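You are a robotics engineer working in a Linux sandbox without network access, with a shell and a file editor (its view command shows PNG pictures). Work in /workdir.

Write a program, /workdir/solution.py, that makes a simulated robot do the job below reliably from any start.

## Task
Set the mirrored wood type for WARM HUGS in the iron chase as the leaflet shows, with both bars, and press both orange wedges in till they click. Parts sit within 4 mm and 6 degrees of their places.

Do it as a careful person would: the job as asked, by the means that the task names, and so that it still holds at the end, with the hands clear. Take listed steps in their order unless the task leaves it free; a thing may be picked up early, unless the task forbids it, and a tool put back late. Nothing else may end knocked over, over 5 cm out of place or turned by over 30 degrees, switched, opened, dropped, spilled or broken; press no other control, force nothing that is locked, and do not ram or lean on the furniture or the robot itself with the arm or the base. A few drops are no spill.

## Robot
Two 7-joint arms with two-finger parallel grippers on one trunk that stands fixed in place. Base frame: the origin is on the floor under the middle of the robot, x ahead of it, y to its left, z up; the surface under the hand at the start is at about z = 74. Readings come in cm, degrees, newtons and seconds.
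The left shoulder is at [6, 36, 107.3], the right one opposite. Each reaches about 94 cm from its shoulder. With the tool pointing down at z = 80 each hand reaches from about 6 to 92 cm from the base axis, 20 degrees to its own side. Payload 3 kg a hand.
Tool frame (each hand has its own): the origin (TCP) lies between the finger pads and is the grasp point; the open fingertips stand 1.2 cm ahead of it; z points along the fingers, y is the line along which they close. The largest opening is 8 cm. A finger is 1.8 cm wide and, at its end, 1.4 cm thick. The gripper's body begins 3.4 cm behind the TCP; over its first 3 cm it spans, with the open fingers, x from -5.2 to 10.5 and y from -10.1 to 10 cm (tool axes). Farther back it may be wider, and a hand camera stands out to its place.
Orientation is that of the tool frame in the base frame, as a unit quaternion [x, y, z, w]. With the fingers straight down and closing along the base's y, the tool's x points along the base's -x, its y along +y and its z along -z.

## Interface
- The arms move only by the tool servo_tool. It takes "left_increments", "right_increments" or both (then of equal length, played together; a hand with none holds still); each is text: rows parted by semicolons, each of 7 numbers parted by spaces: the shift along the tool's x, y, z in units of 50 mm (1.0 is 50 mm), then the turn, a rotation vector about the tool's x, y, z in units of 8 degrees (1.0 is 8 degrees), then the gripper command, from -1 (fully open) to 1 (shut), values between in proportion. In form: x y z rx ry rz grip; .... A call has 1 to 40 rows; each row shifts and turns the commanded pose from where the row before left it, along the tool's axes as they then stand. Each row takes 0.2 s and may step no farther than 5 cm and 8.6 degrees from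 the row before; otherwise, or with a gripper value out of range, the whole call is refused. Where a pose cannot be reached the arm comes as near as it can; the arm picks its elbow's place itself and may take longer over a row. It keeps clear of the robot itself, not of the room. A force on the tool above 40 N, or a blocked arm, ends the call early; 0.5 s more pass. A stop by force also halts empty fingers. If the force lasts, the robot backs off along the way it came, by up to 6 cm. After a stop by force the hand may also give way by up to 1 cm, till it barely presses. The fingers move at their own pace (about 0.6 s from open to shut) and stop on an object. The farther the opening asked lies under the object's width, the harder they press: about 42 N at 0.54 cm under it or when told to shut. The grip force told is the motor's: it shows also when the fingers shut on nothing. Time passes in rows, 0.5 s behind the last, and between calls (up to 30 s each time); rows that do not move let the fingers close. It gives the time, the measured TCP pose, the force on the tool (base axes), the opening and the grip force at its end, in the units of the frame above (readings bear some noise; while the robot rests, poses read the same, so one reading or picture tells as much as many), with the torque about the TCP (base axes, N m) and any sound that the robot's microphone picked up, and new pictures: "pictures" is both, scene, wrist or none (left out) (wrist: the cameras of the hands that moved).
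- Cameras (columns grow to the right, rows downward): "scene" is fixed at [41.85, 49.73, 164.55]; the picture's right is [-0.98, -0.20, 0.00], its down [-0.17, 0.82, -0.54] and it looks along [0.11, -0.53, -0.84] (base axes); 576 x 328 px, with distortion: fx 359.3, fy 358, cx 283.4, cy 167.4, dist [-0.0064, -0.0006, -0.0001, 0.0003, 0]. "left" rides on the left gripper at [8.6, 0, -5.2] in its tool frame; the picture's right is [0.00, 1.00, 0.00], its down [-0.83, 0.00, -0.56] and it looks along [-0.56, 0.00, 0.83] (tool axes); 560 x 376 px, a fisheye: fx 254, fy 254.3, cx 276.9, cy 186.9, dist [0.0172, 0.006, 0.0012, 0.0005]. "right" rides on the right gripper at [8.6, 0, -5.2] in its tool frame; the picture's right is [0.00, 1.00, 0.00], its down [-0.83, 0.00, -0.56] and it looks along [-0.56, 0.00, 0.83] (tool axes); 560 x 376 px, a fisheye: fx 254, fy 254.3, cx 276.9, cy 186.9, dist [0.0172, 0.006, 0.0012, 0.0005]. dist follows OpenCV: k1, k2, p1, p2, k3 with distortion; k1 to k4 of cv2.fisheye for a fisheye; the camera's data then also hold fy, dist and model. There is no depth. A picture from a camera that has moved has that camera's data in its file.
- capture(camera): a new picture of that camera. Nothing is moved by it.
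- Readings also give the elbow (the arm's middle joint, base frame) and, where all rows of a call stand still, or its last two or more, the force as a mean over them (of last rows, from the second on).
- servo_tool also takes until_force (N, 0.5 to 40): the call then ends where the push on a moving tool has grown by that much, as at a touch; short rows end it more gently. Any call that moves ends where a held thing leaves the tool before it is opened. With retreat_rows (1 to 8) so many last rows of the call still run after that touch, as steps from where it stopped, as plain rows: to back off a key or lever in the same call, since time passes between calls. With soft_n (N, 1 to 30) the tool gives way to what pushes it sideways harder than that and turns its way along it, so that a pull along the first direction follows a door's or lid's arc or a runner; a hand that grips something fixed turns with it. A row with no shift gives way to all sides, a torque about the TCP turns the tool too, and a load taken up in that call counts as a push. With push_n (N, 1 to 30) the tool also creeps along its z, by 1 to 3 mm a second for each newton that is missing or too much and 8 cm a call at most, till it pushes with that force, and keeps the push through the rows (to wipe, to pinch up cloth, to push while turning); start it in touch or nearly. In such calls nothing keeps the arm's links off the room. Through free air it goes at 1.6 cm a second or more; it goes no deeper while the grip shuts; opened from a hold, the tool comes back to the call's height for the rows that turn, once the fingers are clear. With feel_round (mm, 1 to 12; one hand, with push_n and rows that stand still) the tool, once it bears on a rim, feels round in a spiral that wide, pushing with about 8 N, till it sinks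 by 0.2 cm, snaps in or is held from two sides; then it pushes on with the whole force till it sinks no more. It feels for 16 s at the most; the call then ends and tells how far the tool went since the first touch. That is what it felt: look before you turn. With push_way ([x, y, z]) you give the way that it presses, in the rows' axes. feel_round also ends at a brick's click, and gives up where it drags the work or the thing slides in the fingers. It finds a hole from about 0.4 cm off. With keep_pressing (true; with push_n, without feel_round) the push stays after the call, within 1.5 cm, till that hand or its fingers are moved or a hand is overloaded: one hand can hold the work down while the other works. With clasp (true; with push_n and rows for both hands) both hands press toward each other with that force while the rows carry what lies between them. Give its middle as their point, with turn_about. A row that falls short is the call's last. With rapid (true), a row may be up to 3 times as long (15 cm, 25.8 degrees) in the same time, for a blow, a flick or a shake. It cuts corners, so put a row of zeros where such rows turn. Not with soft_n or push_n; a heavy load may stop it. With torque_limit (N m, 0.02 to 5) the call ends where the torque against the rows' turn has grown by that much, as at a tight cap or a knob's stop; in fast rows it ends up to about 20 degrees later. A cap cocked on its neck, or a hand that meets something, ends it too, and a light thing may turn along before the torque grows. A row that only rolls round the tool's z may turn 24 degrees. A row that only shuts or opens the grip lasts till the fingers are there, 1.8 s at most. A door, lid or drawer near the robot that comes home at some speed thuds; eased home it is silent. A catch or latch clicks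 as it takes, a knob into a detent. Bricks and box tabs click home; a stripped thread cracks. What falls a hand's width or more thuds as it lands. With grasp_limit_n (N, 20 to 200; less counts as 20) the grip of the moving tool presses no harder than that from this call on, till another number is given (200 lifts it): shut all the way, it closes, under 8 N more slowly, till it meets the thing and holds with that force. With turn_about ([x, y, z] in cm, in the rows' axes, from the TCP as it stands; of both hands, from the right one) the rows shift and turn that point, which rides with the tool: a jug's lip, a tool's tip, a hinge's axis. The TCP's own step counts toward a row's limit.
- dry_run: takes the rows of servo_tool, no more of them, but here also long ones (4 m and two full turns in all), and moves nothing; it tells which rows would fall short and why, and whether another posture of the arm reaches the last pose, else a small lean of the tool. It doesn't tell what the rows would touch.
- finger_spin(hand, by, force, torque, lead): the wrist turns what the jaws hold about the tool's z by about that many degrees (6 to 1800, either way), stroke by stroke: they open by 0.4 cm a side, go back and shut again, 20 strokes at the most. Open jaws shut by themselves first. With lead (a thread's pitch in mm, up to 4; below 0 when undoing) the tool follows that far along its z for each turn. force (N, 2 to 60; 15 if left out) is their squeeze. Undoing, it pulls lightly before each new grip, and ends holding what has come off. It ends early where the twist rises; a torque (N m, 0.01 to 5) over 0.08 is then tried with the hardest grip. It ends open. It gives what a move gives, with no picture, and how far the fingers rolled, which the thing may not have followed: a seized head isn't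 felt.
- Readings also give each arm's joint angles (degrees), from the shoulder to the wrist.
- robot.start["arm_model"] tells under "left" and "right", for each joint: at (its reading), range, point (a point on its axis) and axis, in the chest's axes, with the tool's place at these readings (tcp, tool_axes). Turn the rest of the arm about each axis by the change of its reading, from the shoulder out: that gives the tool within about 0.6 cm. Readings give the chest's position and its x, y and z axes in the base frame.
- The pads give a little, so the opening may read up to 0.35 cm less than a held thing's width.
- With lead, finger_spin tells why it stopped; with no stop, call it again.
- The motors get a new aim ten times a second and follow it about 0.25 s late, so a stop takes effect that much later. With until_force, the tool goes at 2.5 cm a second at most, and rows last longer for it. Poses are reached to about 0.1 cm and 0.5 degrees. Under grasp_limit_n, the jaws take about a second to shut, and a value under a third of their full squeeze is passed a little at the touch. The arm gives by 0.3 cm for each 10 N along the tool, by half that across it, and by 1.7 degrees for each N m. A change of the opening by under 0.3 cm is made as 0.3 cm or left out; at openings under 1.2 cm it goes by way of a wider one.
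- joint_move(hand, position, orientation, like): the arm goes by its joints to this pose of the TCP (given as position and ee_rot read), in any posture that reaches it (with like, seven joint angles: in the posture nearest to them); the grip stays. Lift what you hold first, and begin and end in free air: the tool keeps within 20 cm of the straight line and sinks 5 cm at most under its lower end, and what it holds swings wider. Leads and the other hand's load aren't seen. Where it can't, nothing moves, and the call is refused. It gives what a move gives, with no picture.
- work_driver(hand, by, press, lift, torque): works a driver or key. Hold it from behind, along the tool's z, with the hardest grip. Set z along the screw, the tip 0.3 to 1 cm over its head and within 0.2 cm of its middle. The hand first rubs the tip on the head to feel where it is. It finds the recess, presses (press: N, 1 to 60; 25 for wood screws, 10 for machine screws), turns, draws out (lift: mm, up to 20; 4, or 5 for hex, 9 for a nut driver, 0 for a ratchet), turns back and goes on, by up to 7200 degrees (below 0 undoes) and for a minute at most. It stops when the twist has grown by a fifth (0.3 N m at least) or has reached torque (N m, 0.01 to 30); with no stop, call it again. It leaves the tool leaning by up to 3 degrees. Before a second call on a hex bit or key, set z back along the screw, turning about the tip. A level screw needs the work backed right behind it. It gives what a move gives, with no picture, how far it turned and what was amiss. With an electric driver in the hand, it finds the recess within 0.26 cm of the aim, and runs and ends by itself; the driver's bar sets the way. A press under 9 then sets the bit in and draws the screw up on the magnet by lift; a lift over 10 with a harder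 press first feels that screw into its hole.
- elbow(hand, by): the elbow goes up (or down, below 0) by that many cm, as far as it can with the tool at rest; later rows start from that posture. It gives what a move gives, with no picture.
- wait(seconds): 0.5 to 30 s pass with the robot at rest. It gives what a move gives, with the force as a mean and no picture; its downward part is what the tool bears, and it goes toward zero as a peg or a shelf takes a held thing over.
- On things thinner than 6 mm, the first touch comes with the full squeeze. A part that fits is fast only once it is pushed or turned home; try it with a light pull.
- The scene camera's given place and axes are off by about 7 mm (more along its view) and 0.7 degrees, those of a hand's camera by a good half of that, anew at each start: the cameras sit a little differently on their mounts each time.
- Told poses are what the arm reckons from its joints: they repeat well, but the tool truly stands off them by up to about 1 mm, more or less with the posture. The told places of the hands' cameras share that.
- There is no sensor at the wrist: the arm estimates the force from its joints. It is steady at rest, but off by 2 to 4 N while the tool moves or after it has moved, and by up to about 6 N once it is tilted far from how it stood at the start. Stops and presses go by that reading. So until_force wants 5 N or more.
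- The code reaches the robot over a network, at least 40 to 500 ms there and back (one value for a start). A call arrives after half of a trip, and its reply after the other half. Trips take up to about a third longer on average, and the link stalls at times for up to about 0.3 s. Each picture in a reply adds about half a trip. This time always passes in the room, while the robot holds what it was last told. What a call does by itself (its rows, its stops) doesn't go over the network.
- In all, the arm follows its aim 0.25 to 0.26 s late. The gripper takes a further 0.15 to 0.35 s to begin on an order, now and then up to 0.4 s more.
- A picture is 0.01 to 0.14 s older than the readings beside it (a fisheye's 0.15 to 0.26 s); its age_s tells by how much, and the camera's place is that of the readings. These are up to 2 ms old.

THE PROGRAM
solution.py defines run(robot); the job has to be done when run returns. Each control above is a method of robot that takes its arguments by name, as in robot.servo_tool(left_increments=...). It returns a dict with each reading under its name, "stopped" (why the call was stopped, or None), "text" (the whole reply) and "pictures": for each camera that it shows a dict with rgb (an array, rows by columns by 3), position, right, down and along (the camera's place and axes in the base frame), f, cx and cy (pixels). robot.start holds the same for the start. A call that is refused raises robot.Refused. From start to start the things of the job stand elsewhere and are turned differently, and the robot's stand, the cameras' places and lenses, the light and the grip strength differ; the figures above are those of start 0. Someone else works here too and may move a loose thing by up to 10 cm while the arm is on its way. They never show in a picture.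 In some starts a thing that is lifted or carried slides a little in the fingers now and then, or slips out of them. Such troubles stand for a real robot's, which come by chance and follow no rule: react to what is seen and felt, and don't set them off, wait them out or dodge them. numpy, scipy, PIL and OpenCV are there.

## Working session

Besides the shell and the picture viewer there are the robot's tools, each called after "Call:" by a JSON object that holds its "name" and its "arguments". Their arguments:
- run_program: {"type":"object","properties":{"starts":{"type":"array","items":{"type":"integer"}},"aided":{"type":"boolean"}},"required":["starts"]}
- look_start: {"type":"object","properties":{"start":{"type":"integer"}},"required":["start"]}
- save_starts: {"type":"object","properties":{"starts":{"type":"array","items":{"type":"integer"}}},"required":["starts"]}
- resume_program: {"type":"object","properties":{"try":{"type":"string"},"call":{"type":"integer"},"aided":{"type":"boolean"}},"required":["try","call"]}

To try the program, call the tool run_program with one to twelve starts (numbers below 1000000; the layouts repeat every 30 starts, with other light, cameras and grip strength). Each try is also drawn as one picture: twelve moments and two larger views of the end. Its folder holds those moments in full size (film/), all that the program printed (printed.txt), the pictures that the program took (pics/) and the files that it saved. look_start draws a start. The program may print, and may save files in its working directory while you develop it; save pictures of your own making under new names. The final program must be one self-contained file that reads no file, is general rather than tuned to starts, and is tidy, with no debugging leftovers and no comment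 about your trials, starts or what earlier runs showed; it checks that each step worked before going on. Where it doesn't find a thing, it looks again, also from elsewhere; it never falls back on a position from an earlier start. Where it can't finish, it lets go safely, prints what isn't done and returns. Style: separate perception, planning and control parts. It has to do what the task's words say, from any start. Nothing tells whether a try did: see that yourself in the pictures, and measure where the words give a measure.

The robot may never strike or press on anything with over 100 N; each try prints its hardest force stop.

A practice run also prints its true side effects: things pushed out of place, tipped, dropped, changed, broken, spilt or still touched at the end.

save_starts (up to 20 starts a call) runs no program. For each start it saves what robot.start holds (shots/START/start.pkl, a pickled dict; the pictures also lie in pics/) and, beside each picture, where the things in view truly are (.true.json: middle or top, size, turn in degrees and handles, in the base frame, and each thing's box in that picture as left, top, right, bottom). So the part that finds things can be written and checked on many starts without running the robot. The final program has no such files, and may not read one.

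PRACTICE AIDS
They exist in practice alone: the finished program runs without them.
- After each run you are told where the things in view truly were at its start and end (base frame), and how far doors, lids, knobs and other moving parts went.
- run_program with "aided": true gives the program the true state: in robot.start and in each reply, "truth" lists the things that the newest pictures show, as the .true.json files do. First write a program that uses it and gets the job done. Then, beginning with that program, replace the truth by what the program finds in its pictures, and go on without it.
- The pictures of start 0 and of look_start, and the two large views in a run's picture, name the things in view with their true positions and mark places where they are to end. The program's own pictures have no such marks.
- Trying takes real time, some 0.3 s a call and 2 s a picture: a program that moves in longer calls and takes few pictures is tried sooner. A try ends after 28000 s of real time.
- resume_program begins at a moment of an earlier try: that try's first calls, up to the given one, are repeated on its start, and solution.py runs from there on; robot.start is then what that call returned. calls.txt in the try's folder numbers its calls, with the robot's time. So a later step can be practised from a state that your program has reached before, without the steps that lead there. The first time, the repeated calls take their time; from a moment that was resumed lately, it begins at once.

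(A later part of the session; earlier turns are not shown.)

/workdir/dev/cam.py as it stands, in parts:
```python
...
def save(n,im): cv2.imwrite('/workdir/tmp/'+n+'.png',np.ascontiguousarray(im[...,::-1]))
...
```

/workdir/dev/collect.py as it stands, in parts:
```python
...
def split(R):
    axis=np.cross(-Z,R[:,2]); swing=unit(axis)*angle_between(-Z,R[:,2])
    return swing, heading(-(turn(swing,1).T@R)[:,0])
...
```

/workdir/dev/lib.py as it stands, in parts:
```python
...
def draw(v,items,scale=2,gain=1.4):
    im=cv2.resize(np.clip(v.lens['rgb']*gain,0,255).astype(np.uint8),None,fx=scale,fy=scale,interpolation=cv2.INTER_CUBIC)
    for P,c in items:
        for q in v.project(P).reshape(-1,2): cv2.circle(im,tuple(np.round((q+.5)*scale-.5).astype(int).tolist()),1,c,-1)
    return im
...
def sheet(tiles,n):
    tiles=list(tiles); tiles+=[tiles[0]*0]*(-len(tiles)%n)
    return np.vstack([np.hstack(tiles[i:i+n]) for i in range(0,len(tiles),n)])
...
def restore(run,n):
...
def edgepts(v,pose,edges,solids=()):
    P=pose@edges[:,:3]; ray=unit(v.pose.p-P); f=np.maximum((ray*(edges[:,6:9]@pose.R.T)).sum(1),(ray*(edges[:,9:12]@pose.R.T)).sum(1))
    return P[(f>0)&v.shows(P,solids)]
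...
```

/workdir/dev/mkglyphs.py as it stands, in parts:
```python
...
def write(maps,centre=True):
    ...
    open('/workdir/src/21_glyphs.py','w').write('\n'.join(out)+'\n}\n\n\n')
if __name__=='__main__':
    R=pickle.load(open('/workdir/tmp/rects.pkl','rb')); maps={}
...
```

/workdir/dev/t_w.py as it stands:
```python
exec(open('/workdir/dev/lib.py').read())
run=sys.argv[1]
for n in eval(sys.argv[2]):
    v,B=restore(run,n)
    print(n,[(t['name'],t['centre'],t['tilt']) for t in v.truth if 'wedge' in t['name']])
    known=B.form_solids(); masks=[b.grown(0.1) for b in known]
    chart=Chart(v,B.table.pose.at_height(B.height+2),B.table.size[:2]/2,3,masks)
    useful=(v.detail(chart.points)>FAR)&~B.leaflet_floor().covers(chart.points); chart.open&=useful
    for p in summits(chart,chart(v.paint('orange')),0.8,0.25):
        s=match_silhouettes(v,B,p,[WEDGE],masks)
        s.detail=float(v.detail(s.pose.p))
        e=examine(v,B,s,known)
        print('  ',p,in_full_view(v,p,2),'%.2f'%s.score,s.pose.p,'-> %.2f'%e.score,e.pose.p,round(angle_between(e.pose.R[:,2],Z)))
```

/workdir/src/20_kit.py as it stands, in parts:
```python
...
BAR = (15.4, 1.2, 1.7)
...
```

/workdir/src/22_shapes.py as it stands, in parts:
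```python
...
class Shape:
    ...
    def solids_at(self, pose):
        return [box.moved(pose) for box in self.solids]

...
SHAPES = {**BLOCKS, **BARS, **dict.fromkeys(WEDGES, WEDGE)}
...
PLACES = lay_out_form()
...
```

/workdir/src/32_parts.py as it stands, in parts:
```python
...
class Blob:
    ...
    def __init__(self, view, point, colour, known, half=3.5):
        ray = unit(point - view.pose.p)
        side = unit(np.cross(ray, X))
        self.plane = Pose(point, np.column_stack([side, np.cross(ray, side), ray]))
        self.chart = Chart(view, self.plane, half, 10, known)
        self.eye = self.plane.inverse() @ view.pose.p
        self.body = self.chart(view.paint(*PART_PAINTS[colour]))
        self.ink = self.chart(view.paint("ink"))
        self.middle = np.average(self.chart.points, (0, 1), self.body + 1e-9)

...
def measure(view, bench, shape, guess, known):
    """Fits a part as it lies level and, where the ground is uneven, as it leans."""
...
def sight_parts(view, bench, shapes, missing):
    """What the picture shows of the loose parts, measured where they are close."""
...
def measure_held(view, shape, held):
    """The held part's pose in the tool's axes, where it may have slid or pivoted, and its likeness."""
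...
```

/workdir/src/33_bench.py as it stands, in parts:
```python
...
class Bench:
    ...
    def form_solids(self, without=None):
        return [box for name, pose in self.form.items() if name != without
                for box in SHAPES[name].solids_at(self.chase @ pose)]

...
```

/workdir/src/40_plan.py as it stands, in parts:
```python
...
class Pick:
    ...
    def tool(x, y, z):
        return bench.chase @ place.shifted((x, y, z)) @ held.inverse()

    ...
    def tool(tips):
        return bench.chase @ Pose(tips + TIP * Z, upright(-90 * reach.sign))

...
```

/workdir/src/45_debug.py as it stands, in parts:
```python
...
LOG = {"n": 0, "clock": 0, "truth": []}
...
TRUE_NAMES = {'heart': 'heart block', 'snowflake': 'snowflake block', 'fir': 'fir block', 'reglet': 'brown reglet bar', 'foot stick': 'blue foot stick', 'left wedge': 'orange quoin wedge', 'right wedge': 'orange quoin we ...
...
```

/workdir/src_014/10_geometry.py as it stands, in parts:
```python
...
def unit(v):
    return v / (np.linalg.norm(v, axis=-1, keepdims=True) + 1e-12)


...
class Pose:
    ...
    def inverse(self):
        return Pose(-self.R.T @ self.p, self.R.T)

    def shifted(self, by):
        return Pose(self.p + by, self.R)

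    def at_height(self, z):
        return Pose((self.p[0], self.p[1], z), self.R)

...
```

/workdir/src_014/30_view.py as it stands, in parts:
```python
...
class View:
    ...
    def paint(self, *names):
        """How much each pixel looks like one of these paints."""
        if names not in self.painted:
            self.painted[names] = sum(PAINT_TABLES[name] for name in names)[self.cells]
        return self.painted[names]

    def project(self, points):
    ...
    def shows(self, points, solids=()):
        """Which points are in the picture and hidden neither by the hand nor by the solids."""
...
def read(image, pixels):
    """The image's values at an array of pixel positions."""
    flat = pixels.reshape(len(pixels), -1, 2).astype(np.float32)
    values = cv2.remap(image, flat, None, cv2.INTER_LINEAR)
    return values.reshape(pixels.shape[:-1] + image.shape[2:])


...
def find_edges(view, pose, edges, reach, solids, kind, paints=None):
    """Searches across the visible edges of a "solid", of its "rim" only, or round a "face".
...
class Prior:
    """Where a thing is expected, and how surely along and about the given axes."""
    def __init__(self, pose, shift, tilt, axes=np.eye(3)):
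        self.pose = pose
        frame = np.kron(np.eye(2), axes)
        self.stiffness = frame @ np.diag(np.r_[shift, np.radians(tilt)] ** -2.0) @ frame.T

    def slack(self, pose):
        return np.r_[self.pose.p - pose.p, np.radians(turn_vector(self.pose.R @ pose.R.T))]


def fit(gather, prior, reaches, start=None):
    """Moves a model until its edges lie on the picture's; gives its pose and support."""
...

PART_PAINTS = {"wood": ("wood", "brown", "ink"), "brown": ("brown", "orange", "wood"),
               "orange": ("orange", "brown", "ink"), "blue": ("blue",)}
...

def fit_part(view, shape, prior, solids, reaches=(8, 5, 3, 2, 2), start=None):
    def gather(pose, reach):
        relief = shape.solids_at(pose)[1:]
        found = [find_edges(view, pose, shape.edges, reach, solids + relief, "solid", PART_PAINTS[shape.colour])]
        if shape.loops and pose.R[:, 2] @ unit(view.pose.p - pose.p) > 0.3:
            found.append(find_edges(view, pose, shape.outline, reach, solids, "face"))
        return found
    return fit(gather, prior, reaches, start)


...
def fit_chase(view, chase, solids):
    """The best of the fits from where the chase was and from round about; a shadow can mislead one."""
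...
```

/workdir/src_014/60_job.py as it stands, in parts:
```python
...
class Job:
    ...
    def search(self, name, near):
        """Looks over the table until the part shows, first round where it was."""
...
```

```bash
cd /workdir && grep -E 'SIGHT (reglet|foot)|HOLD (reglet|foot)' runs/01[46]_start*/log.txt | cut -c1-190
```

```text
runs/014_start0/log.txt: 287.9 SIGHT reglet 0.91 13.15 [39.28 12.42 75.52] 105.11 0.01 vs truth [ 0.08 -0.08  0.12] yaw 0.1 tilt 0/0 [0.91, 0.46]
runs/014_start0/log.txt: 298.2 HOLD reglet 0.73 [0.04 0.03 0.  ] [ 0.1  -0.03  0.11] vs truth [ 0.08 -0.12  0.09] yaw -0.5 tilt 0/0
runs/014_start11/log.txt: 308.1 SIGHT reglet 0.66 13.71 [52.7  30.12 75.45] 161.30 0.00 vs truth [-0.    0.02  0.05] yaw 0.3 tilt 0/0 [0.66, 0.41]
runs/014_start11/log.txt: 318.2 HOLD reglet 0.75 [-0.    0.02  0.  ] [ 0.05 -0.26  0.04] vs truth [-0.01  0.03  0.05] yaw 0.3 tilt 0/0
runs/014_start11/log.txt: 582.0 SIGHT foot stick 0.90 13.51 [ 62.6  -11.98  75.44] -0.72 0.00 vs truth [0.2  0.02 0.04] yaw 0.3 tilt 0/0 [0.9, 0.47]
runs/014_start11/log.txt: 591.9 HOLD foot stick 0.85 [ 0.15  0.07 -0.  ] [ 0.04 -0.4  -0.07] vs truth [0.01 0.03 0.03] yaw 0.2 tilt 1/0
runs/014_start16/log.txt: 323.2 SIGHT reglet 0.95 14.28 [30.68  6.01 75.49] 81.26 0.01 vs truth [-0.02 -0.09  0.09] yaw 0.3 tilt 0/0 [0.95, 0.44]
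runs/014_start16/log.txt: 333.2 HOLD reglet 0.70 [ 0.05  0.05 -0.  ] [0.19 0.18 0.03] vs truth [ 0.02 -0.06  0.01] yaw 0.1 tilt 0/0
runs/014_start16/log.txt: 560.5 SIGHT foot stick 0.86 13.76 [ 35.87 -12.8   75.49] 91.72 0.00 vs truth [0.07 0.7  0.09] yaw -0.3 tilt 0/0 [0.86, 0.49]
runs/014_start16/log.txt: 569.3 HOLD foot stick 0.90 [ 0.71 -0.02 -0.  ] [-0.05 -0.42 -0.06] vs truth [ 0.04 -0.01  0.01] yaw 0.2 tilt 1/0
runs/014_start2/log.txt: 319.8 SIGHT reglet 0.87 13.93 [57.29 22.38 75.45] 167.87 0.01 vs truth [ 0.09 -0.02  0.05] yaw -0.1 tilt 0/0 [0.87, 0.5]
runs/014_start2/log.txt: 331.2 HOLD reglet 0.73 [ 0.11 -0.01  0.  ] [ 0.01 -0.25 -0.01] vs truth [-0.02 -0.03  0.01] yaw -0.1 tilt 0/0
runs/014_start2/log.txt: 566.6 SIGHT foot stick 0.96 13.63 [40.84 -3.34 74.59] 80.51 90.00 vs truth [-0.06 -0.14 -0.01] yaw -0.5 tilt 90/90 [0.96, 0.5]
runs/014_start2/log.txt: 581.5 HOLD foot stick 0.95 [-0.16 -0.02  0.  ] [-0.04  0.2   0.16] vs truth [-0.03  0.09 -0.01] yaw 0.0 tilt 135/45
runs/014_start2/log.txt: 601.3 HOLD foot stick 0.91 [-0.25 -0.03 -0.  ] [ 0.06 -0.3   0.35] vs truth [ 0.02 -0.19  0.01] yaw -0.3 tilt 0/0
runs/014_start2/log.txt: 612.9 SIGHT foot stick 0.96 13.73 [54.78 10.24 75.44] 89.75 0.01 vs truth [-0.02 -0.16  0.04] yaw -0.2 tilt 0/0 [0.96, 0.49]
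runs/014_start2/log.txt: 621.7 HOLD foot stick 0.82 [ 0.07  0.02 -0.01] [ 0.04 -0.56 -0.  ] vs truth [ 0.02 -0.01 -0.07] yaw -0.3 tilt 0/0
runs/014_start25/log.txt: 319.0 SIGHT reglet 0.75 12.95 [36.34 22.36 74.64] 83.91 90.00 vs truth [ 0.04 -0.04  0.04] yaw -0.1 tilt 90/90 [0.75, 0.58]
runs/014_start25/log.txt: 322.1 SIGHT reglet 0.72 13.36 [36.34 22.19 74.64] 83.85 90.00 vs truth [ 0.04 -0.21  0.04] yaw -0.2 tilt 90/90 [0.72, 0.47]
runs/014_start25/log.txt: 330.9 HOLD reglet 0.82 [0.11 0.01 0.  ] [ 0.07 -0.11 -0.14] vs truth [ 0.09 -0.02  0.07] yaw 0.1 tilt 75/99
runs/014_start25/log.txt: 341.9 SIGHT reglet 0.87 13.63 [49.67  4.88 75.24] 90.34 90.00 vs truth [ 0.07 -0.22  0.04] yaw 0.3 tilt 90/90 [0.87, 0.49]
runs/014_start25/log.txt: 351.9 HOLD reglet 0.73 [ 0.49 -0.    0.  ] [-0.03  2.55 -0.04] vs truth [0.01 0.34 0.08] yaw -1.7 tilt 135/46
runs/014_start25/log.txt: 371.9 HOLD reglet 0.84 [0.25 0.05 0.  ] [ 0.11 -0.52 -0.03] vs truth [-0.12  0.09  0.08] yaw 0.1 tilt 0/1
runs/014_start25/log.txt: 386.1 SIGHT reglet 0.92 13.15 [47.81  0.69 75.49] 89.98 0.00 vs truth [ 0.11 -0.21  0.09] yaw -0.0 tilt 0/0 [0.92, 0.47]
runs/014_start25/log.txt: 395.6 HOLD reglet 0.62 [ 0.14  0.07 -0.  ] [0.21 0.05 0.03] vs truth [ 0.05 -0.05  0.05] yaw -0.1 tilt 0/1
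runs/014_start25/log.txt: 664.4 SIGHT foot stick 0.95 13.37 [42.6   8.68 75.49] 91.31 0.00 vs truth [ 0.1  -0.12  0.09] yaw 0.3 tilt 0/0 [0.95, 0.48]
runs/014_start25/log.txt: 673.5 HOLD foot stick 0.83 [0.1  0.05 0.01] [ 0.04 -0.03 -0.34] vs truth [0.12 0.   0.09] yaw 0.2 tilt 0/0
runs/014_start29/log.txt: 316.2 SIGHT reglet 0.93 13.59 [50.85  9.32 75.47] 91.99 0.02 vs truth [ 0.05 -0.18  0.07] yaw -0.0 tilt 0/0 [0.93, 0.5]
runs/014_start29/log.txt: 325.8 HOLD reglet 0.67 [ 0.13  0.05 -0.  ] [ 0.18 -0.14 -0.21] vs truth [ 0.1  -0.07 -0.  ] yaw 0.2 tilt 1/1
runs/014_start5/log.txt: 319.6 SIGHT reglet 0.89 13.08 [46.   26.17 75.47] 105.88 0.00 vs truth [ 0.1  -0.03  0.07] yaw -0.1 tilt 0/0 [0.89, 0.26]
runs/014_start5/log.txt: 332.1 HOLD reglet 0.71 [0.01 0.06 0.  ] [ 0.16 -0.4   0.06] vs truth [ 0.08 -0.02  0.06] yaw 0.5 tilt 0/0
runs/014_start5/log.txt: 640.1 SIGHT foot stick 0.94 12.73 [47.7   4.28 75.46] 128.76 0.03 vs truth [ 0.1  -0.02  0.06] yaw -0.2 tilt 0/0 [0.94, 0.26]
runs/014_start5/log.txt: 643.0 SIGHT foot stick 0.93 13.17 [47.81  4.17 75.46] 128.86 0.00 vs truth [ 0.21 -0.13  0.06] yaw -0.1 tilt 0/0 [0.93, 0.29]
runs/014_start5/log.txt: 653.3 HOLD foot stick 0.88 [ 0.16  0.01 -0.  ] [-0.11 -0.27  0.09] vs truth [ 0.04 -0.05  0.01] yaw -0.6 tilt 0/0
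runs/016_start0/log.txt: 310.7 SIGHT reglet 0.91 13.19 [39.25 12.37 75.48] 105.16 0.01 vs truth [ 0.05 -0.13  0.08] yaw 0.2 tilt 0/0 [0.91, 0.27]
runs/016_start0/log.txt: 320.9 HOLD reglet 0.78 [ 0.03  0.08 -0.  ] [ 0.06 -0.11  0.23] vs truth [ 0.02 -0.1   0.08] yaw -0.7 tilt 0/0
runs/016_start0/log.txt: 557.9 SIGHT foot stick 0.67 14.72 [ 64.31 -36.17  75.47] 173.31 0.00 vs truth [-1.09  0.23  0.07] yaw 0.3 tilt 0/0 [0.67, 0.36]
runs/016_start0/log.txt: 568.5 HOLD foot stick 0.91 [-1.13 -0.01  0.  ] [ 0.13 -0.18  0.13] vs truth [0.01 0.07 0.01] yaw -0.2 tilt 1/1
runs/016_start0/log.txt: 576.9 HOLD foot stick 0.88 [-0.05  0.04 -0.  ] [ 0.15 -0.25 -0.13] vs truth [0.05 0.03 0.07] yaw -0.2 tilt 1/1
runs/016_start1/log.txt: 277.8 SIGHT reglet 0.90 14.31 [40.64 33.14 75.45] 69.29 0.01 vs truth [ 0.04 -0.06  0.05] yaw 0.3 tilt 0/0 [0.9, 0.48]
runs/016_start1/log.txt: 287.8 HOLD reglet 0.70 [-0.01  0.06 -0.  ] [ 0.18 -0.3  -0.29] vs truth [ 0.03 -0.08  0.02] yaw 0.1 tilt 0/1
runs/016_start1/log.txt: 491.8 SIGHT foot stick 0.93 13.79 [ 54.16 -26.61  75.45] 51.36 0.00 vs truth [ 0.06 -0.01  0.05] yaw 0.4 tilt 0/0 [0.93, 0.28]
runs/016_start1/log.txt: 502.3 HOLD foot stick 0.87 [0.05 0.02 0.02] [ 0.12 -0.19 -0.08] vs truth [-0.01 -0.   -0.03] yaw 0.1 tilt 0/0
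runs/016_start11/log.txt: 289.1 SIGHT reglet 0.60 14.96 [50.46 30.88 75.42] 161.40 0.00 vs truth [-2.24  0.78  0.02] yaw 0.4 tilt 0/0 [0.6, 0.36]
runs/016_start11/log.txt: 299.2 HOLD reglet 0.54 [-0.12 -0.05 -0.  ] [-0.09 -0.65 -0.4 ] vs truth [-0.02  2.29 -0.05] yaw 0.5 tilt 1/1
runs/016_start11/log.txt: 333.4 SIGHT reglet 0.79 11.33 [71.63 10.1  75.8 ] 88.81 0.01 vs truth [-0.17 -1.4  -0.7 ] yaw -1.2 tilt 0/5 [0.79, 0.74]
runs/016_start11/log.txt: 337.2 SIGHT reglet 0.80 13.70 [71.81 10.09 75.88] 89.47 5.49 vs truth [ 0.01 -1.41 -0.62] yaw -0.5 tilt 5/5 [0.8, 0.73]
runs/016_start11/log.txt: 344.0 SIGHT reglet 0.84 13.97 [72.13 11.57 75.8 ] 92.22 0.01 vs truth [ 0.33  0.07 -0.7 ] yaw 2.2 tilt 0/5 [0.84, 0.49]
runs/016_start11/log.txt: 621.1 SIGHT foot stick 0.88 13.34 [ 62.61 -11.95  75.41] -0.69 0.00 vs truth [0.21 0.05 0.01] yaw 0.3 tilt 0/0 [0.88, 0.46]
runs/016_start11/log.txt: 631.5 HOLD foot stick 0.82 [ 0.12  0.01 -0.  ] [ 0.04 -0.18  0.09] vs truth [-0.03 -0.02 -0.09] yaw -0.2 tilt 1/0
runs/016_start16/log.txt: 322.5 SIGHT reglet 0.94 14.13 [30.69  6.02 75.47] 81.25 0.00 vs truth [-0.01 -0.08  0.07] yaw 0.3 tilt 0/0 [0.94, 0.27]
runs/016_start16/log.txt: 332.5 HOLD reglet 0.75 [ 0.06  0.14 -0.  ] [0.06 0.47 0.17] vs truth [ 0.05 -0.06  0.  ] yaw 0.3 tilt 1/1
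runs/016_start16/log.txt: 586.7 SIGHT foot stick 0.86 13.71 [ 35.9  -12.83  75.47] 91.63 0.00 vs truth [0.1  0.67 0.07] yaw -0.4 tilt 0/0 [0.86, 0.49]
runs/016_start16/log.txt: 595.3 HOLD foot stick 0.85 [ 0.69 -0.05  0.01] [-0.1  -0.51  0.17] vs truth [ 0.08 -0.08  0.01] yaw -0.5 tilt 1/0
runs/016_start2/log.txt: 330.6 SIGHT reglet 0.87 14.10 [57.3  22.39 75.4 ] 167.95 0.01 vs truth [ 0.1  -0.01 -0.  ] yaw -0.1 tilt 0/0 [0.87, 0.5]
runs/016_start2/log.txt: 342.0 HOLD reglet 0.74 [0.1  0.08 0.  ] [ 0.25 -0.15 -0.02] vs truth [-0.05 -0.11 -0.06] yaw -0.0 tilt 1/0
runs/016_start2/log.txt: 586.9 SIGHT foot stick 0.94 14.05 [40.83 -3.28 74.55] 80.52 90.00 vs truth [-0.07 -0.08 -0.05] yaw -0.5 tilt 90/90 [0.94, 0.29]
runs/016_start2/log.txt: 601.8 HOLD foot stick 0.93 [-0.08 -0.11 -0.  ] [-0.15  0.35  0.07] vs truth [ 0.05  0.07 -0.04] yaw 0.3 tilt 135/45
runs/016_start2/log.txt: 622.2 HOLD foot stick 0.91 [-0.17  0.05  0.01] [ 0.12  0.59 -0.06] vs truth [ 0.03 -0.14 -0.08] yaw -0.3 tilt 1/1
runs/016_start2/log.txt: 639.4 SIGHT foot stick 0.93 13.55 [54.67 10.03 75.4 ] 89.82 0.01 vs truth [-0.03 -0.27 -0.  ] yaw -0.2 tilt 0/0 [0.93, 0.49]
runs/016_start2/log.txt: 649.2 HOLD foot stick 0.85 [ 0.2  0.  -0. ] [ 0.08 -0.24  0.25] vs truth [-0.01 -0.05 -0.05] yaw 0.2 tilt 0/0
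runs/016_start22/log.txt: 420.7 SIGHT reglet 0.88 13.37 [54.69 13.67 75.55] 95.16 0.00 vs truth [ 0.19 -0.23  0.15] yaw 0.2 tilt 0/0 [0.88, 0.43]
runs/016_start22/log.txt: 432.5 HOLD reglet 0.77 [0.27 0.03 0.  ] [ 0.06 -0.37 -0.05] vs truth [0.13 0.04 0.11] yaw 0.0 tilt 1/1
runs/016_start22/log.txt: 717.4 SIGHT foot stick 0.96 12.92 [ 50.86 -15.33  75.54] 95.57 0.01 vs truth [0.06 0.07 0.14] yaw -0.4 tilt 0/0 [0.96, 0.49]
runs/016_start22/log.txt: 729.1 HOLD foot stick 0.89 [ 0.05 -0.07  0.01] [-0.31 -0.43 -0.07] vs truth [-0.01 -0.03  0.11] yaw -0.2 tilt 0/0
runs/016_start29/log.txt: 330.1 SIGHT reglet 0.91 13.56 [50.9   9.37 75.41] 92.03 0.02 vs truth [ 0.1  -0.13  0.01] yaw 0.0 tilt 0/0 [0.91, 0.5]
runs/016_start29/log.txt: 339.2 HOLD reglet 0.70 [ 0.05  0.08 -0.  ] [ 0.14 -0.33 -0.33] vs truth [ 0.07 -0.09 -0.07] yaw 0.3 tilt 1/0
runs/016_start29/log.txt: 557.9 SIGHT foot stick 0.85 13.57 [ 56.04 -36.03  75.43] 6.57 1.20 vs truth [ 0.14 -0.03  0.03] yaw -0.4 tilt 1/0 [0.85, 0.43]
runs/016_start29/log.txt: 568.2 HOLD foot stick 0.85 [ 0.14 -0.    0.01] [-0.13 -0.61  0.07] vs truth [0.06 0.01 0.01] yaw 0.3 tilt 1/2
runs/016_start7/log.txt: 315.5 SIGHT reglet 0.53 13.93 [42.31 24.84 75.41] 43.23 0.00 vs truth [0.91 0.84 0.01] yaw 0.2 tilt 0/0 [0.53, 0.42]
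runs/016_start7/log.txt: 325.5 HOLD reglet 0.65 [-1.    0.05 -0.  ] [ 0.1  -0.97  0.09] vs truth [ 0.03  0.29 -0.03] yaw -0.2 tilt 1/0
runs/016_start7/log.txt: 529.4 SIGHT foot stick 0.92 14.08 [43.71 -9.12 75.41] 90.13 0.00 vs truth [0.11 0.18 0.01] yaw 0.1 tilt 0/0 [0.92, 0.48]
runs/016_start7/log.txt: 538.1 HOLD foot stick 0.88 [ 0.13 -0.07  0.02] [-0.18 -0.31 -0.26] vs truth [ 0.03  0.04 -0.04] yaw -0.0 tilt 0/0
```

```bash
cd /workdir && cat > dev/t_bar.py <<'EOF'
exec(open('/workdir/dev/lib.py').read())
import re
def cases(globs):
    for g in globs:
      for f in sorted(glob.glob(f'/workdir/runs/{g}/log.txt')):
        n=None
        for l in open(f):
            m=re.search(r' view (\d+)',l)
            if m: n=int(m[1])
            m=re.search(r'(SIGHT|HOLD|SET) (reglet|foot stick) ',l)
            if m: yield f.split('/')[-2],n,m[1],m[2],l
if __name__=='__main__':
    tiles=[]
    for run,n,name in [('016_start11',43,'reglet'),('016_start11',46,'reglet'),('016_start11',47,'reglet')]+[(r,n,nm) for r,n,k,nm,l in cases(['016_start7','016_start0','016_start16']) if k=='SIGHT' and (r,nm) in (('016_start7','reglet'),('016_start0','foot stick'),('016_start16','foot stick'))]:
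        v,B=restore(run,n)
        F=sight_parts(v,B,[SHAPES[name]],[])
        im=draw(v,[(edgepts(v,s.pose,s.shape.edges),(0,255,0)) for s in F],1)
        P=v.paint(SHAPES[name].colour); 
        tiles+= [im, (np.dstack([P,v.paint(*PART_PAINTS[SHAPES[name].colour]),v.paint('ink')])*255).astype(np.uint8)]
    save('a',sheet(tiles,4))
EOF
python dev/t_bar.py
```

```text
(no output)
```

View /workdir/tmp/a.png

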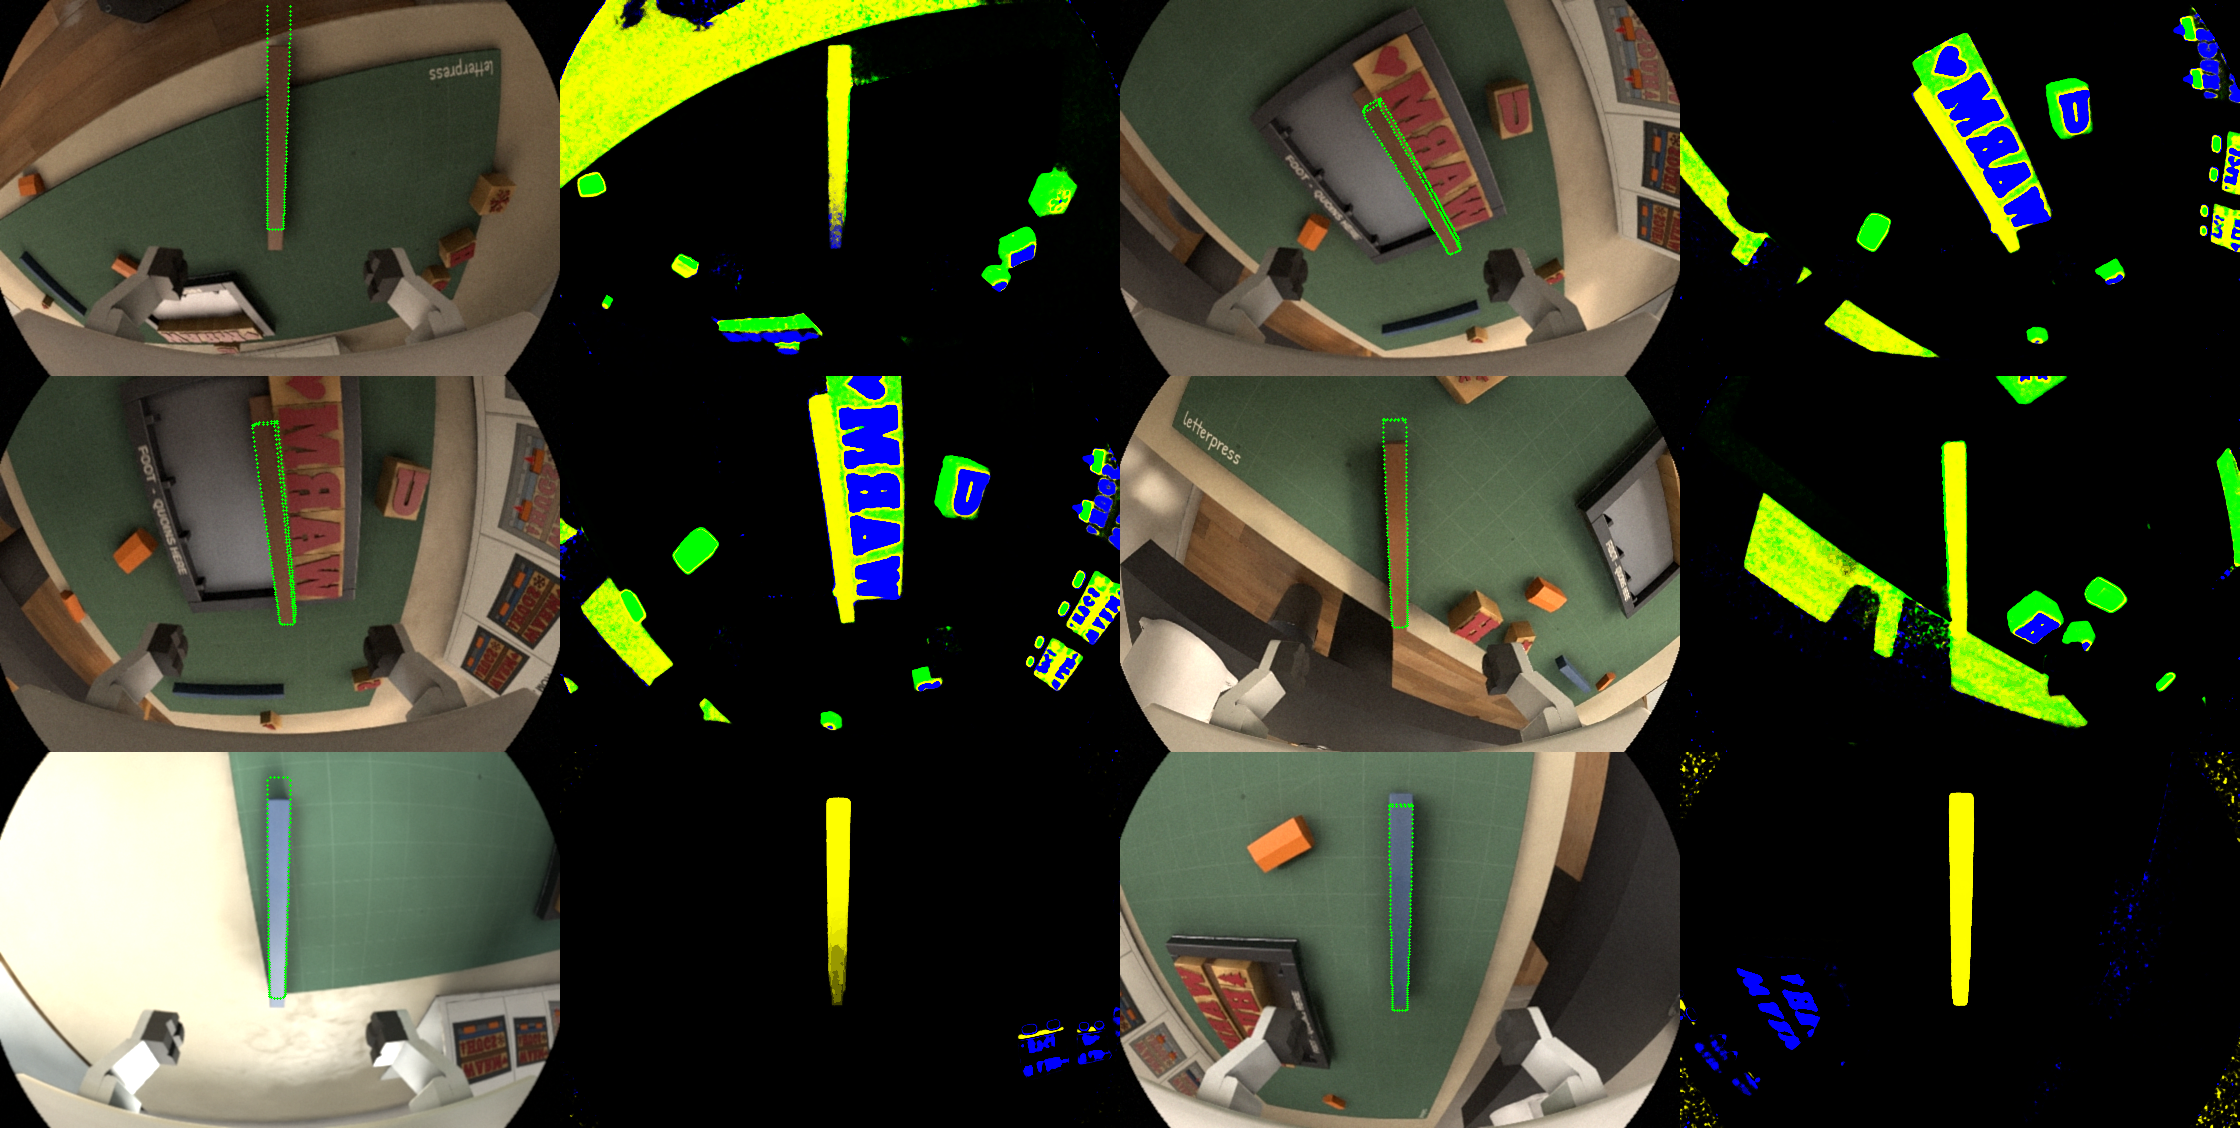

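```bash
cd /workdir && cp -r src src_016 && python - <<'EOF'
import re
def sub(f,a,b,n=1):
    t=open(f).read(); assert t.count(a)==n,(f,a,t.count(a)); open(f,'w').write(t.replace(a,b))
sub('src/30_view.py','''def fit_part(view, shape, prior, solids, reaches=(8, 5, 3, 2, 2), start=None):
    def gather(pose, reach):
        relief = shape.solids_at(pose)[1:]
        found = [find_edges(view, pose, shape.edges, reach, solids + relief, "solid", PART_PAINTS[shape.colour])]
        if shape.loops and pose.R[:, 2] @ unit(view.pose.p - pose.p) > 0.3:
            found.append(find_edges(view, pose, shape.outline, reach, solids, "face"))
        return found
    return fit(gather, prior, reaches, start)
''','''def lengthwise(view, shape, pose, solids):
    """The shift along a bar that brings its ends onto those of the stripe of paint."""
    facing = (view.pose.p - pose.p) @ pose.R * (0, 1, 1)
    face = np.sign(facing) * (np.abs(facing) == np.abs(facing).max()) * shape.size / 2
    points = pose @ (face + np.outer(np.arange(-140, 141) / 10, X))
    painted = read(view.paint(shape.colour, "ink"), view.project(points)[None])[0]
    stripe = np.sign(BAR[0] / 2 - np.abs(np.arange(-97, 98) / 10))
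    scores = np.correlate((painted - 0.5) * view.shows(points, solids), stripe)
    shifts = (np.arange(len(scores)) - len(scores) // 2) / 10
    return pose.R[:, 0] * shifts[(scores - 2 * np.abs(shifts)).argmax()]


def fit_part(view, shape, prior, solids, reaches=(8, 5, 3, 2, 2), start=None):
    def gather(pose, reach):
        relief = shape.solids_at(pose)[1:]
        found = [find_edges(view, pose, shape.edges, reach, solids + relief, "solid", PART_PAINTS[shape.colour])]
        if shape.loops and pose.R[:, 2] @ unit(view.pose.p - pose.p) > 0.3:
            found.append(find_edges(view, pose, shape.outline, reach, solids, "face"))
        return found

    if shape.kind == "bar":
        rough, _ = fit(gather, prior, reaches, start)
        start, reaches = rough.shifted(lengthwise(view, shape, rough, solids)), (4, 3, 2)
        prior = prior.shifted(start.R[:, 0] * ((start.p - prior.pose.p) @ start.R[:, 0]))
    return fit(gather, prior, reaches, start)
''')
sub('src/30_view.py','''        self.pose = pose
        frame = np.kron(np.eye(2), axes)
''','''        self.pose, self.doubts = pose, (shift, tilt, axes)
        frame = np.kron(np.eye(2), axes)
''')
sub('src/30_view.py','''    def slack(self, pose):
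''','''    def shifted(self, by):
        return Prior(self.pose.shifted(by), *self.doubts)

    def slack(self, pose):
''')
sub('src/30_view.py','"brown": ("brown", "orange", "wood"),','"brown": ("brown", "orange", "wood", "ink"),')
sub('src/32_parts.py','''        self.body = self.chart(view.paint(*PART_PAINTS[colour]))
''','''        painted = self.chart(view.paint(*PART_PAINTS[colour]))
        labels = cv2.connectedComponents((painted > 0.3).astype(np.uint8))[1]
        self.body = painted * np.isin(labels, labels[np.linalg.norm(self.chart.points - point, axis=-1) < 1.2])
''')
EOF
cat > dev/t_bar2.py <<'EOF'
exec(open('/workdir/dev/t_bar.py').read().split("if __name__")[0])
for run,n,kind,name,l in cases(sys.argv[1:]):
    v,B=restore(run,n); shape=SHAPES[name]
    T=[t for t in v.truth or [] if t['name']==TRUE_NAMES[name]]
    if not T: continue
    LOG['truth']=v.truth
    if kind=='SIGHT':
        F=[s for s in sight_parts(v,B,[shape],[])]
        if not F: print(run,n,kind,name,'none'); continue
        sc,pose=F[0].score,F[0].pose
    elif kind=='HOLD':
        sc,h=measure_held(v,shape,v.held); pose=v.tool@h
    else:
        B.chase,_=fit_chase(v,B.chase,B.form_solids())
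        sc,pose=measure(v,B,shape,B.chase@PLACES[name],B.form_solids())
    e=(pose.p-T[0]['centre'])@pose.R
    old=re.search(r'(?:reglet|stick) ([\d.]+).*vs truth (\[.*?\])',l)
    print(run[2:],n,kind,name[:4],'%.2f'%sc,'along %.2f'%e[0],e[1:], '| old',old and old[1], old and '%.2f'%(np.array(old[2][1:-1].split(),float)@pose.R[:,0]))
EOF
python dev/t_bar2.py '016_start*' | awk '{printf "%s%s", $0, (NR%2? "   ||   ":"\n")}'; python dev/t_w.py 016_start1 '[73,74,78,84]'
```

```text
6_start0 44 SIGHT regl 0.91 along -0.14 [-0.02  0.08] | old 0.91 -0.14   ||   6_start0 45 HOLD regl 0.73 along 0.11 [0.02 0.08] | old 0.78 0.10
6_start0 46 SET regl 0.69 along 0.06 [0.11 0.07] | old 0.71 0.06   ||   6_start0 68 SIGHT foot 0.72 along -0.21 [-0.1   0.07] | old 0.67 1.11
6_start0 69 HOLD foot 0.91 along -0.07 [0.01 0.01] | old 0.91 -0.07   ||   6_start0 71 HOLD foot 0.88 along -0.03 [0.05 0.07] | old 0.88 -0.03
6_start0 72 SET foot 0.83 along -0.10 [0.01 0.07] | old 0.83 -0.10   ||   6_start1 44 SIGHT regl 0.90 along -0.04 [-0.06  0.05] | old 0.90 -0.04
6_start1 45 HOLD regl 0.70 along 0.08 [0.03 0.02] | old 0.70 0.08   ||   6_start1 46 SET regl 0.71 along 0.05 [0.08 0.03] | old 0.69 0.05
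6_start1 65 SIGHT foot 0.93 along 0.02 [-0.05  0.05] | old 0.93 0.03   ||   6_start1 66 HOLD foot 0.87 along 0.00 [-0.01 -0.03] | old 0.87 0.00
6_start1 67 SET foot 0.84 along 0.04 [0.02 0.05] | old 0.84 0.04   ||   6_start11 43 SIGHT regl 0.78 along 0.01 [-0.02  0.02] | old 0.60 2.37
6_start11 44 HOLD regl 0.59 along -0.66 [0.01 0.01] | old 0.54 -2.29   ||   6_start11 45 SET regl 0.73 along -0.07 [ 0.41 -0.7 ] | old 0.74 -1.43
6_start11 46 SIGHT regl 0.79 along -1.40 [ 0.14 -0.7 ] | old 0.79 -1.40   ||   6_start11 47 SIGHT regl 0.85 along -0.17 [-0.02 -0.16] | old 0.80 -1.36
6_start11 48 SIGHT regl 0.78 along 0.06 [-0.33 -0.7 ] | old 0.84 0.06   ||   6_start11 49 SET regl 0.74 along 0.02 [ 0.06 -0.01] | old 0.76 0.02
6_start11 77 SIGHT foot 0.86 along 0.10 [0.05 0.02] | old 0.88 0.21   ||   6_start11 78 HOLD foot 0.82 along 0.00 [-0.03 -0.08] | old 0.82 0.02
6_start11 79 SET foot 0.86 along -0.06 [ 0.06 -0.  ] | old 0.86 -0.06   ||   6_start16 46 SIGHT regl 0.94 along -0.08 [-0.01  0.07] | old 0.94 -0.08
6_start16 47 HOLD regl 0.60 along 0.04 [ 0.04 -0.  ] | old 0.75 0.06   ||   6_start16 48 SET regl 0.73 along 0.01 [0.01 0.05] | old 0.72 0.01
6_start16 71 SIGHT foot 0.96 along 0.09 [-0.12  0.07] | old 0.86 0.67   ||   6_start16 72 HOLD foot 0.85 along 0.08 [0.08 0.01] | old 0.85 0.08
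6_start16 73 SET foot 0.76 along -0.04 [0.11 0.08] | old 0.76 -0.04   ||   6_start2 45 SIGHT regl 0.87 along -0.10 [-0.01 -0.  ] | old 0.87 -0.10
6_start2 46 HOLD regl 0.70 along 0.11 [-0.05 -0.07] | old 0.74 0.11   ||   6_start2 47 SET regl 0.73 along 0.16 [-0.01  0.05] | old 0.69 0.05
6_start2 66 SIGHT foot 0.94 along -0.09 [-0.05 -0.06] | old 0.94 -0.09   ||   6_start2 67 HOLD foot 0.74 along -1.03 [-0.    0.07] | old 0.93 0.07
6_start2 68 HOLD foot 0.69 along 1.51 [-0.03 -0.08] | old 0.91 -0.14   ||   6_start2 69 SIGHT foot 0.95 along -0.19 [ 0.03 -0.01] | old 0.93 -0.27
6_start2 70 HOLD foot 0.85 along 0.05 [-0.01 -0.05] | old 0.85 0.05   ||   6_start2 71 SET foot 0.86 along 0.01 [-0.03 -0.04] | old 0.86 0.01
6_start22 58 SIGHT regl 0.94 along -0.10 [-0.17  0.15] | old 0.88 -0.25   ||   6_start22 59 HOLD regl 0.75 along -0.04 [0.13 0.11] | old 0.77 -0.04
6_start22 60 SET regl 0.79 along -0.09 [0.19 0.13] | old 0.78 -0.10   ||   6_start22 83 SIGHT foot 0.96 along 0.06 [-0.06  0.14] | old 0.96 0.06
6_start22 84 HOLD foot 0.89 along 0.03 [-0.01  0.11] | old 0.89 0.03   ||   6_start22 85 SET foot 0.80 along -0.03 [0.07 0.13] | old 0.80 -0.03
6_start29 46 SIGHT regl 0.91 along -0.13 [-0.1   0.01] | old 0.91 -0.13   ||   6_start29 47 HOLD regl 0.69 along 0.08 [ 0.07 -0.07] | old 0.70 0.09
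6_start29 48 SET regl 0.72 along 0.08 [0.08 0.01] | old 0.72 0.08   ||   6_start29 68 SIGHT foot 0.85 along 0.17 [-0.03  0.01] | old 0.85 0.14
6_start29 69 HOLD foot 0.85 along -0.01 [0.06 0.01] | old 0.85 -0.01   ||   6_start29 70 SET foot 0.79 along 0.01 [ 0.09 -0.01] | old 0.79 0.01
6_start7 47 SIGHT regl 0.66 along -0.11 [-0.01  0.01] | old 0.53 1.24   ||   6_start7 48 HOLD regl 0.64 along -0.39 [ 0.03 -0.02] | old 0.65 -0.29
6_start7 49 SET regl 0.69 along 0.08 [ 0.03 -0.02] | old 0.70 0.08   ||   6_start7 69 SIGHT foot 0.93 along 0.04 [-0.11  0.  ] | old 0.92 0.18
6_start7 70 HOLD foot 0.88 along -0.04 [ 0.03 -0.04] | old 0.88 -0.04   ||   6_start7 71 SET foot 0.92 along 0.01 [0.09 0.02] | old 0.92 0.01
73 [('orange quoin wedge', [50.3, 7.3, 75.3], 90), ('orange quoin wedge', [45.7, 3.8, 75.6], 0)]
   [45.46  4.42 76.  ] True 0.90 [45.98  3.74 75.6 ] -> 0.86 [45.73  3.75 75.61] 0
   [49.46  7.08 76.  ] True 0.89 [50.3   7.22 75.3 ] -> 0.79 [50.36  7.3  75.3 ] 90
74 [('orange quoin wedge', [50.3, 7.3, 75.3], 90), ('orange quoin wedge', [45.7, 3.8, 75.6], 0)]
   [45.79  3.75 76.  ] True 0.56 [46.26  3.53 75.6 ] -> 0.90 [45.64  3.7  75.6 ] 0
   [50.46  7.42 76.  ] True 0.91 [50.18  7.19 75.3 ] -> 0.85 [50.28  7.26 75.31] 90
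78 [('orange quoin wedge', [50.3, 7.3, 75.3], 90), ('orange quoin wedge', [45.7, 3.8, 75.6], 0)]
   [45.46  4.08 76.  ] True 0.89 [45.97  3.69 75.6 ] -> 0.85 [45.73  3.73 75.61] 0
   [49.79  7.08 76.  ] True 0.89 [50.29  7.2  75.3 ] -> 0.80 [50.35  7.28 75.3 ] 90
84 [('orange quoin wedge', [50.3, 7.3, 75.3], 90), ('orange quoin wedge', [45.7, 3.8, 75.6], 0)]
   [45.79  3.75 76.  ] True 0.89 [45.97  3.82 75.6 ] -> 0.83 [45.73  3.73 75.6 ] 0
   [49.79  6.75 76.  ] True 0.87 [50.26  7.19 75.3 ] -> 0.85 [50.34  7.28 75.3 ] 90
```

```bash
cd /workdir && cat > dev/ed.py <<'EOF'
def sub(f,a,b,n=1):
    f='/workdir/src/'+f; t=open(f).read(); assert t.count(a)==n,(f,a,t.count(a)); open(f,'w').write(t.replace(a,b))
def between(f,a,b,new):
    f='/workdir/src/'+f; t=open(f).read(); assert t.count(a)==1,(f,a,t.count(a)); i=t.index(a); j=t.index(b,i+len(a)) if b else len(t); open(f,'w').write(t[:i]+new+t[j:])
EOF
python - <<'EOF'
exec(open('/workdir/dev/ed.py').read())
between('30_view.py','def lengthwise(','def fit_part(','''def lengthwise(view, shape, pose, solids):
    """The shift along a bar that brings its ends onto those of the stripe of paint."""
    eye = pose.inverse() @ view.pose.p
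    axis = 1 + np.abs(eye[1:]).argmax()
    face = np.eye(3)[axis] * np.sign(eye[axis]) * shape.size[axis] / 2
    rays = shape.vertices - eye
    shadow = eye[0] + rays[:, 0] * (face[axis] - eye[axis]) / rays[:, axis]
    ticks, shifts = np.arange(-160, 161) / 10, np.arange(-40, 41) / 10
    points = pose @ (face + np.outer(ticks, X))
    painted = read(view.paint(shape.colour, "ink"), view.project(points)[None])[0]
    beyond = np.abs(ticks - shifts[:, None] - (shadow.max() + shadow.min()) / 2) - np.ptp(shadow) / 2
    scores = (-np.sign(beyond) * (beyond < 2)) @ ((painted - 0.5) * view.shows(points, solids))
    return pose.R[:, 0] * shifts[(scores - 2 * np.abs(shifts)).argmax()]


''')
EOF
python dev/t_bar2.py '016_start*' '014_start*' | awk '{a=$0; sub(/.*along /,"",a); a=a+0; if (a>0.2||a<-0.2) print; n++} END{print n}'
```

```text
6_start0 68 SIGHT foot 0.72 along -0.21 [-0.1   0.07] | old 0.67 1.11
6_start11 44 HOLD regl 0.61 along -0.46 [0.01 0.01] | old 0.54 -2.29
4_start16 73 HOLD foot 0.78 along -0.29 [0.04 0.01] | old 0.90 0.01
4_start25 49 SIGHT regl 0.87 along -0.22 [0.04 0.06] | old 0.87 -0.22
4_start25 50 HOLD regl 0.62 along 3.82 [ 0.23 -0.04] | old 0.73 0.34
4_start5 72 SIGHT foot 0.93 along -0.22 [-0.08  0.06] | old 0.93 -0.23
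102
```

```bash
cd /workdir && cat > dev/t_x.py <<'EOF'
exec(open('/workdir/dev/lib.py').read())
tiles=[]
for run,n,name in [('014_start25',50,'reglet'),('016_start11',44,'reglet'),('014_start16',73,'foot stick')]:
    v,B=restore(run,n); shape=SHAPES[name]
    sc,h=measure_held(v,shape,v.held); pose=v.tool@h
    tiles+=[draw(v,[(edgepts(v,pose,shape.edges),(0,255,0))],1),(np.dstack([v.paint(shape.colour),v.paint('ink'),v.paint('wood')])*255).astype(np.uint8)]
save('a',sheet(tiles,2))
EOF
python dev/t_x.py
```

```text
(no output)
```

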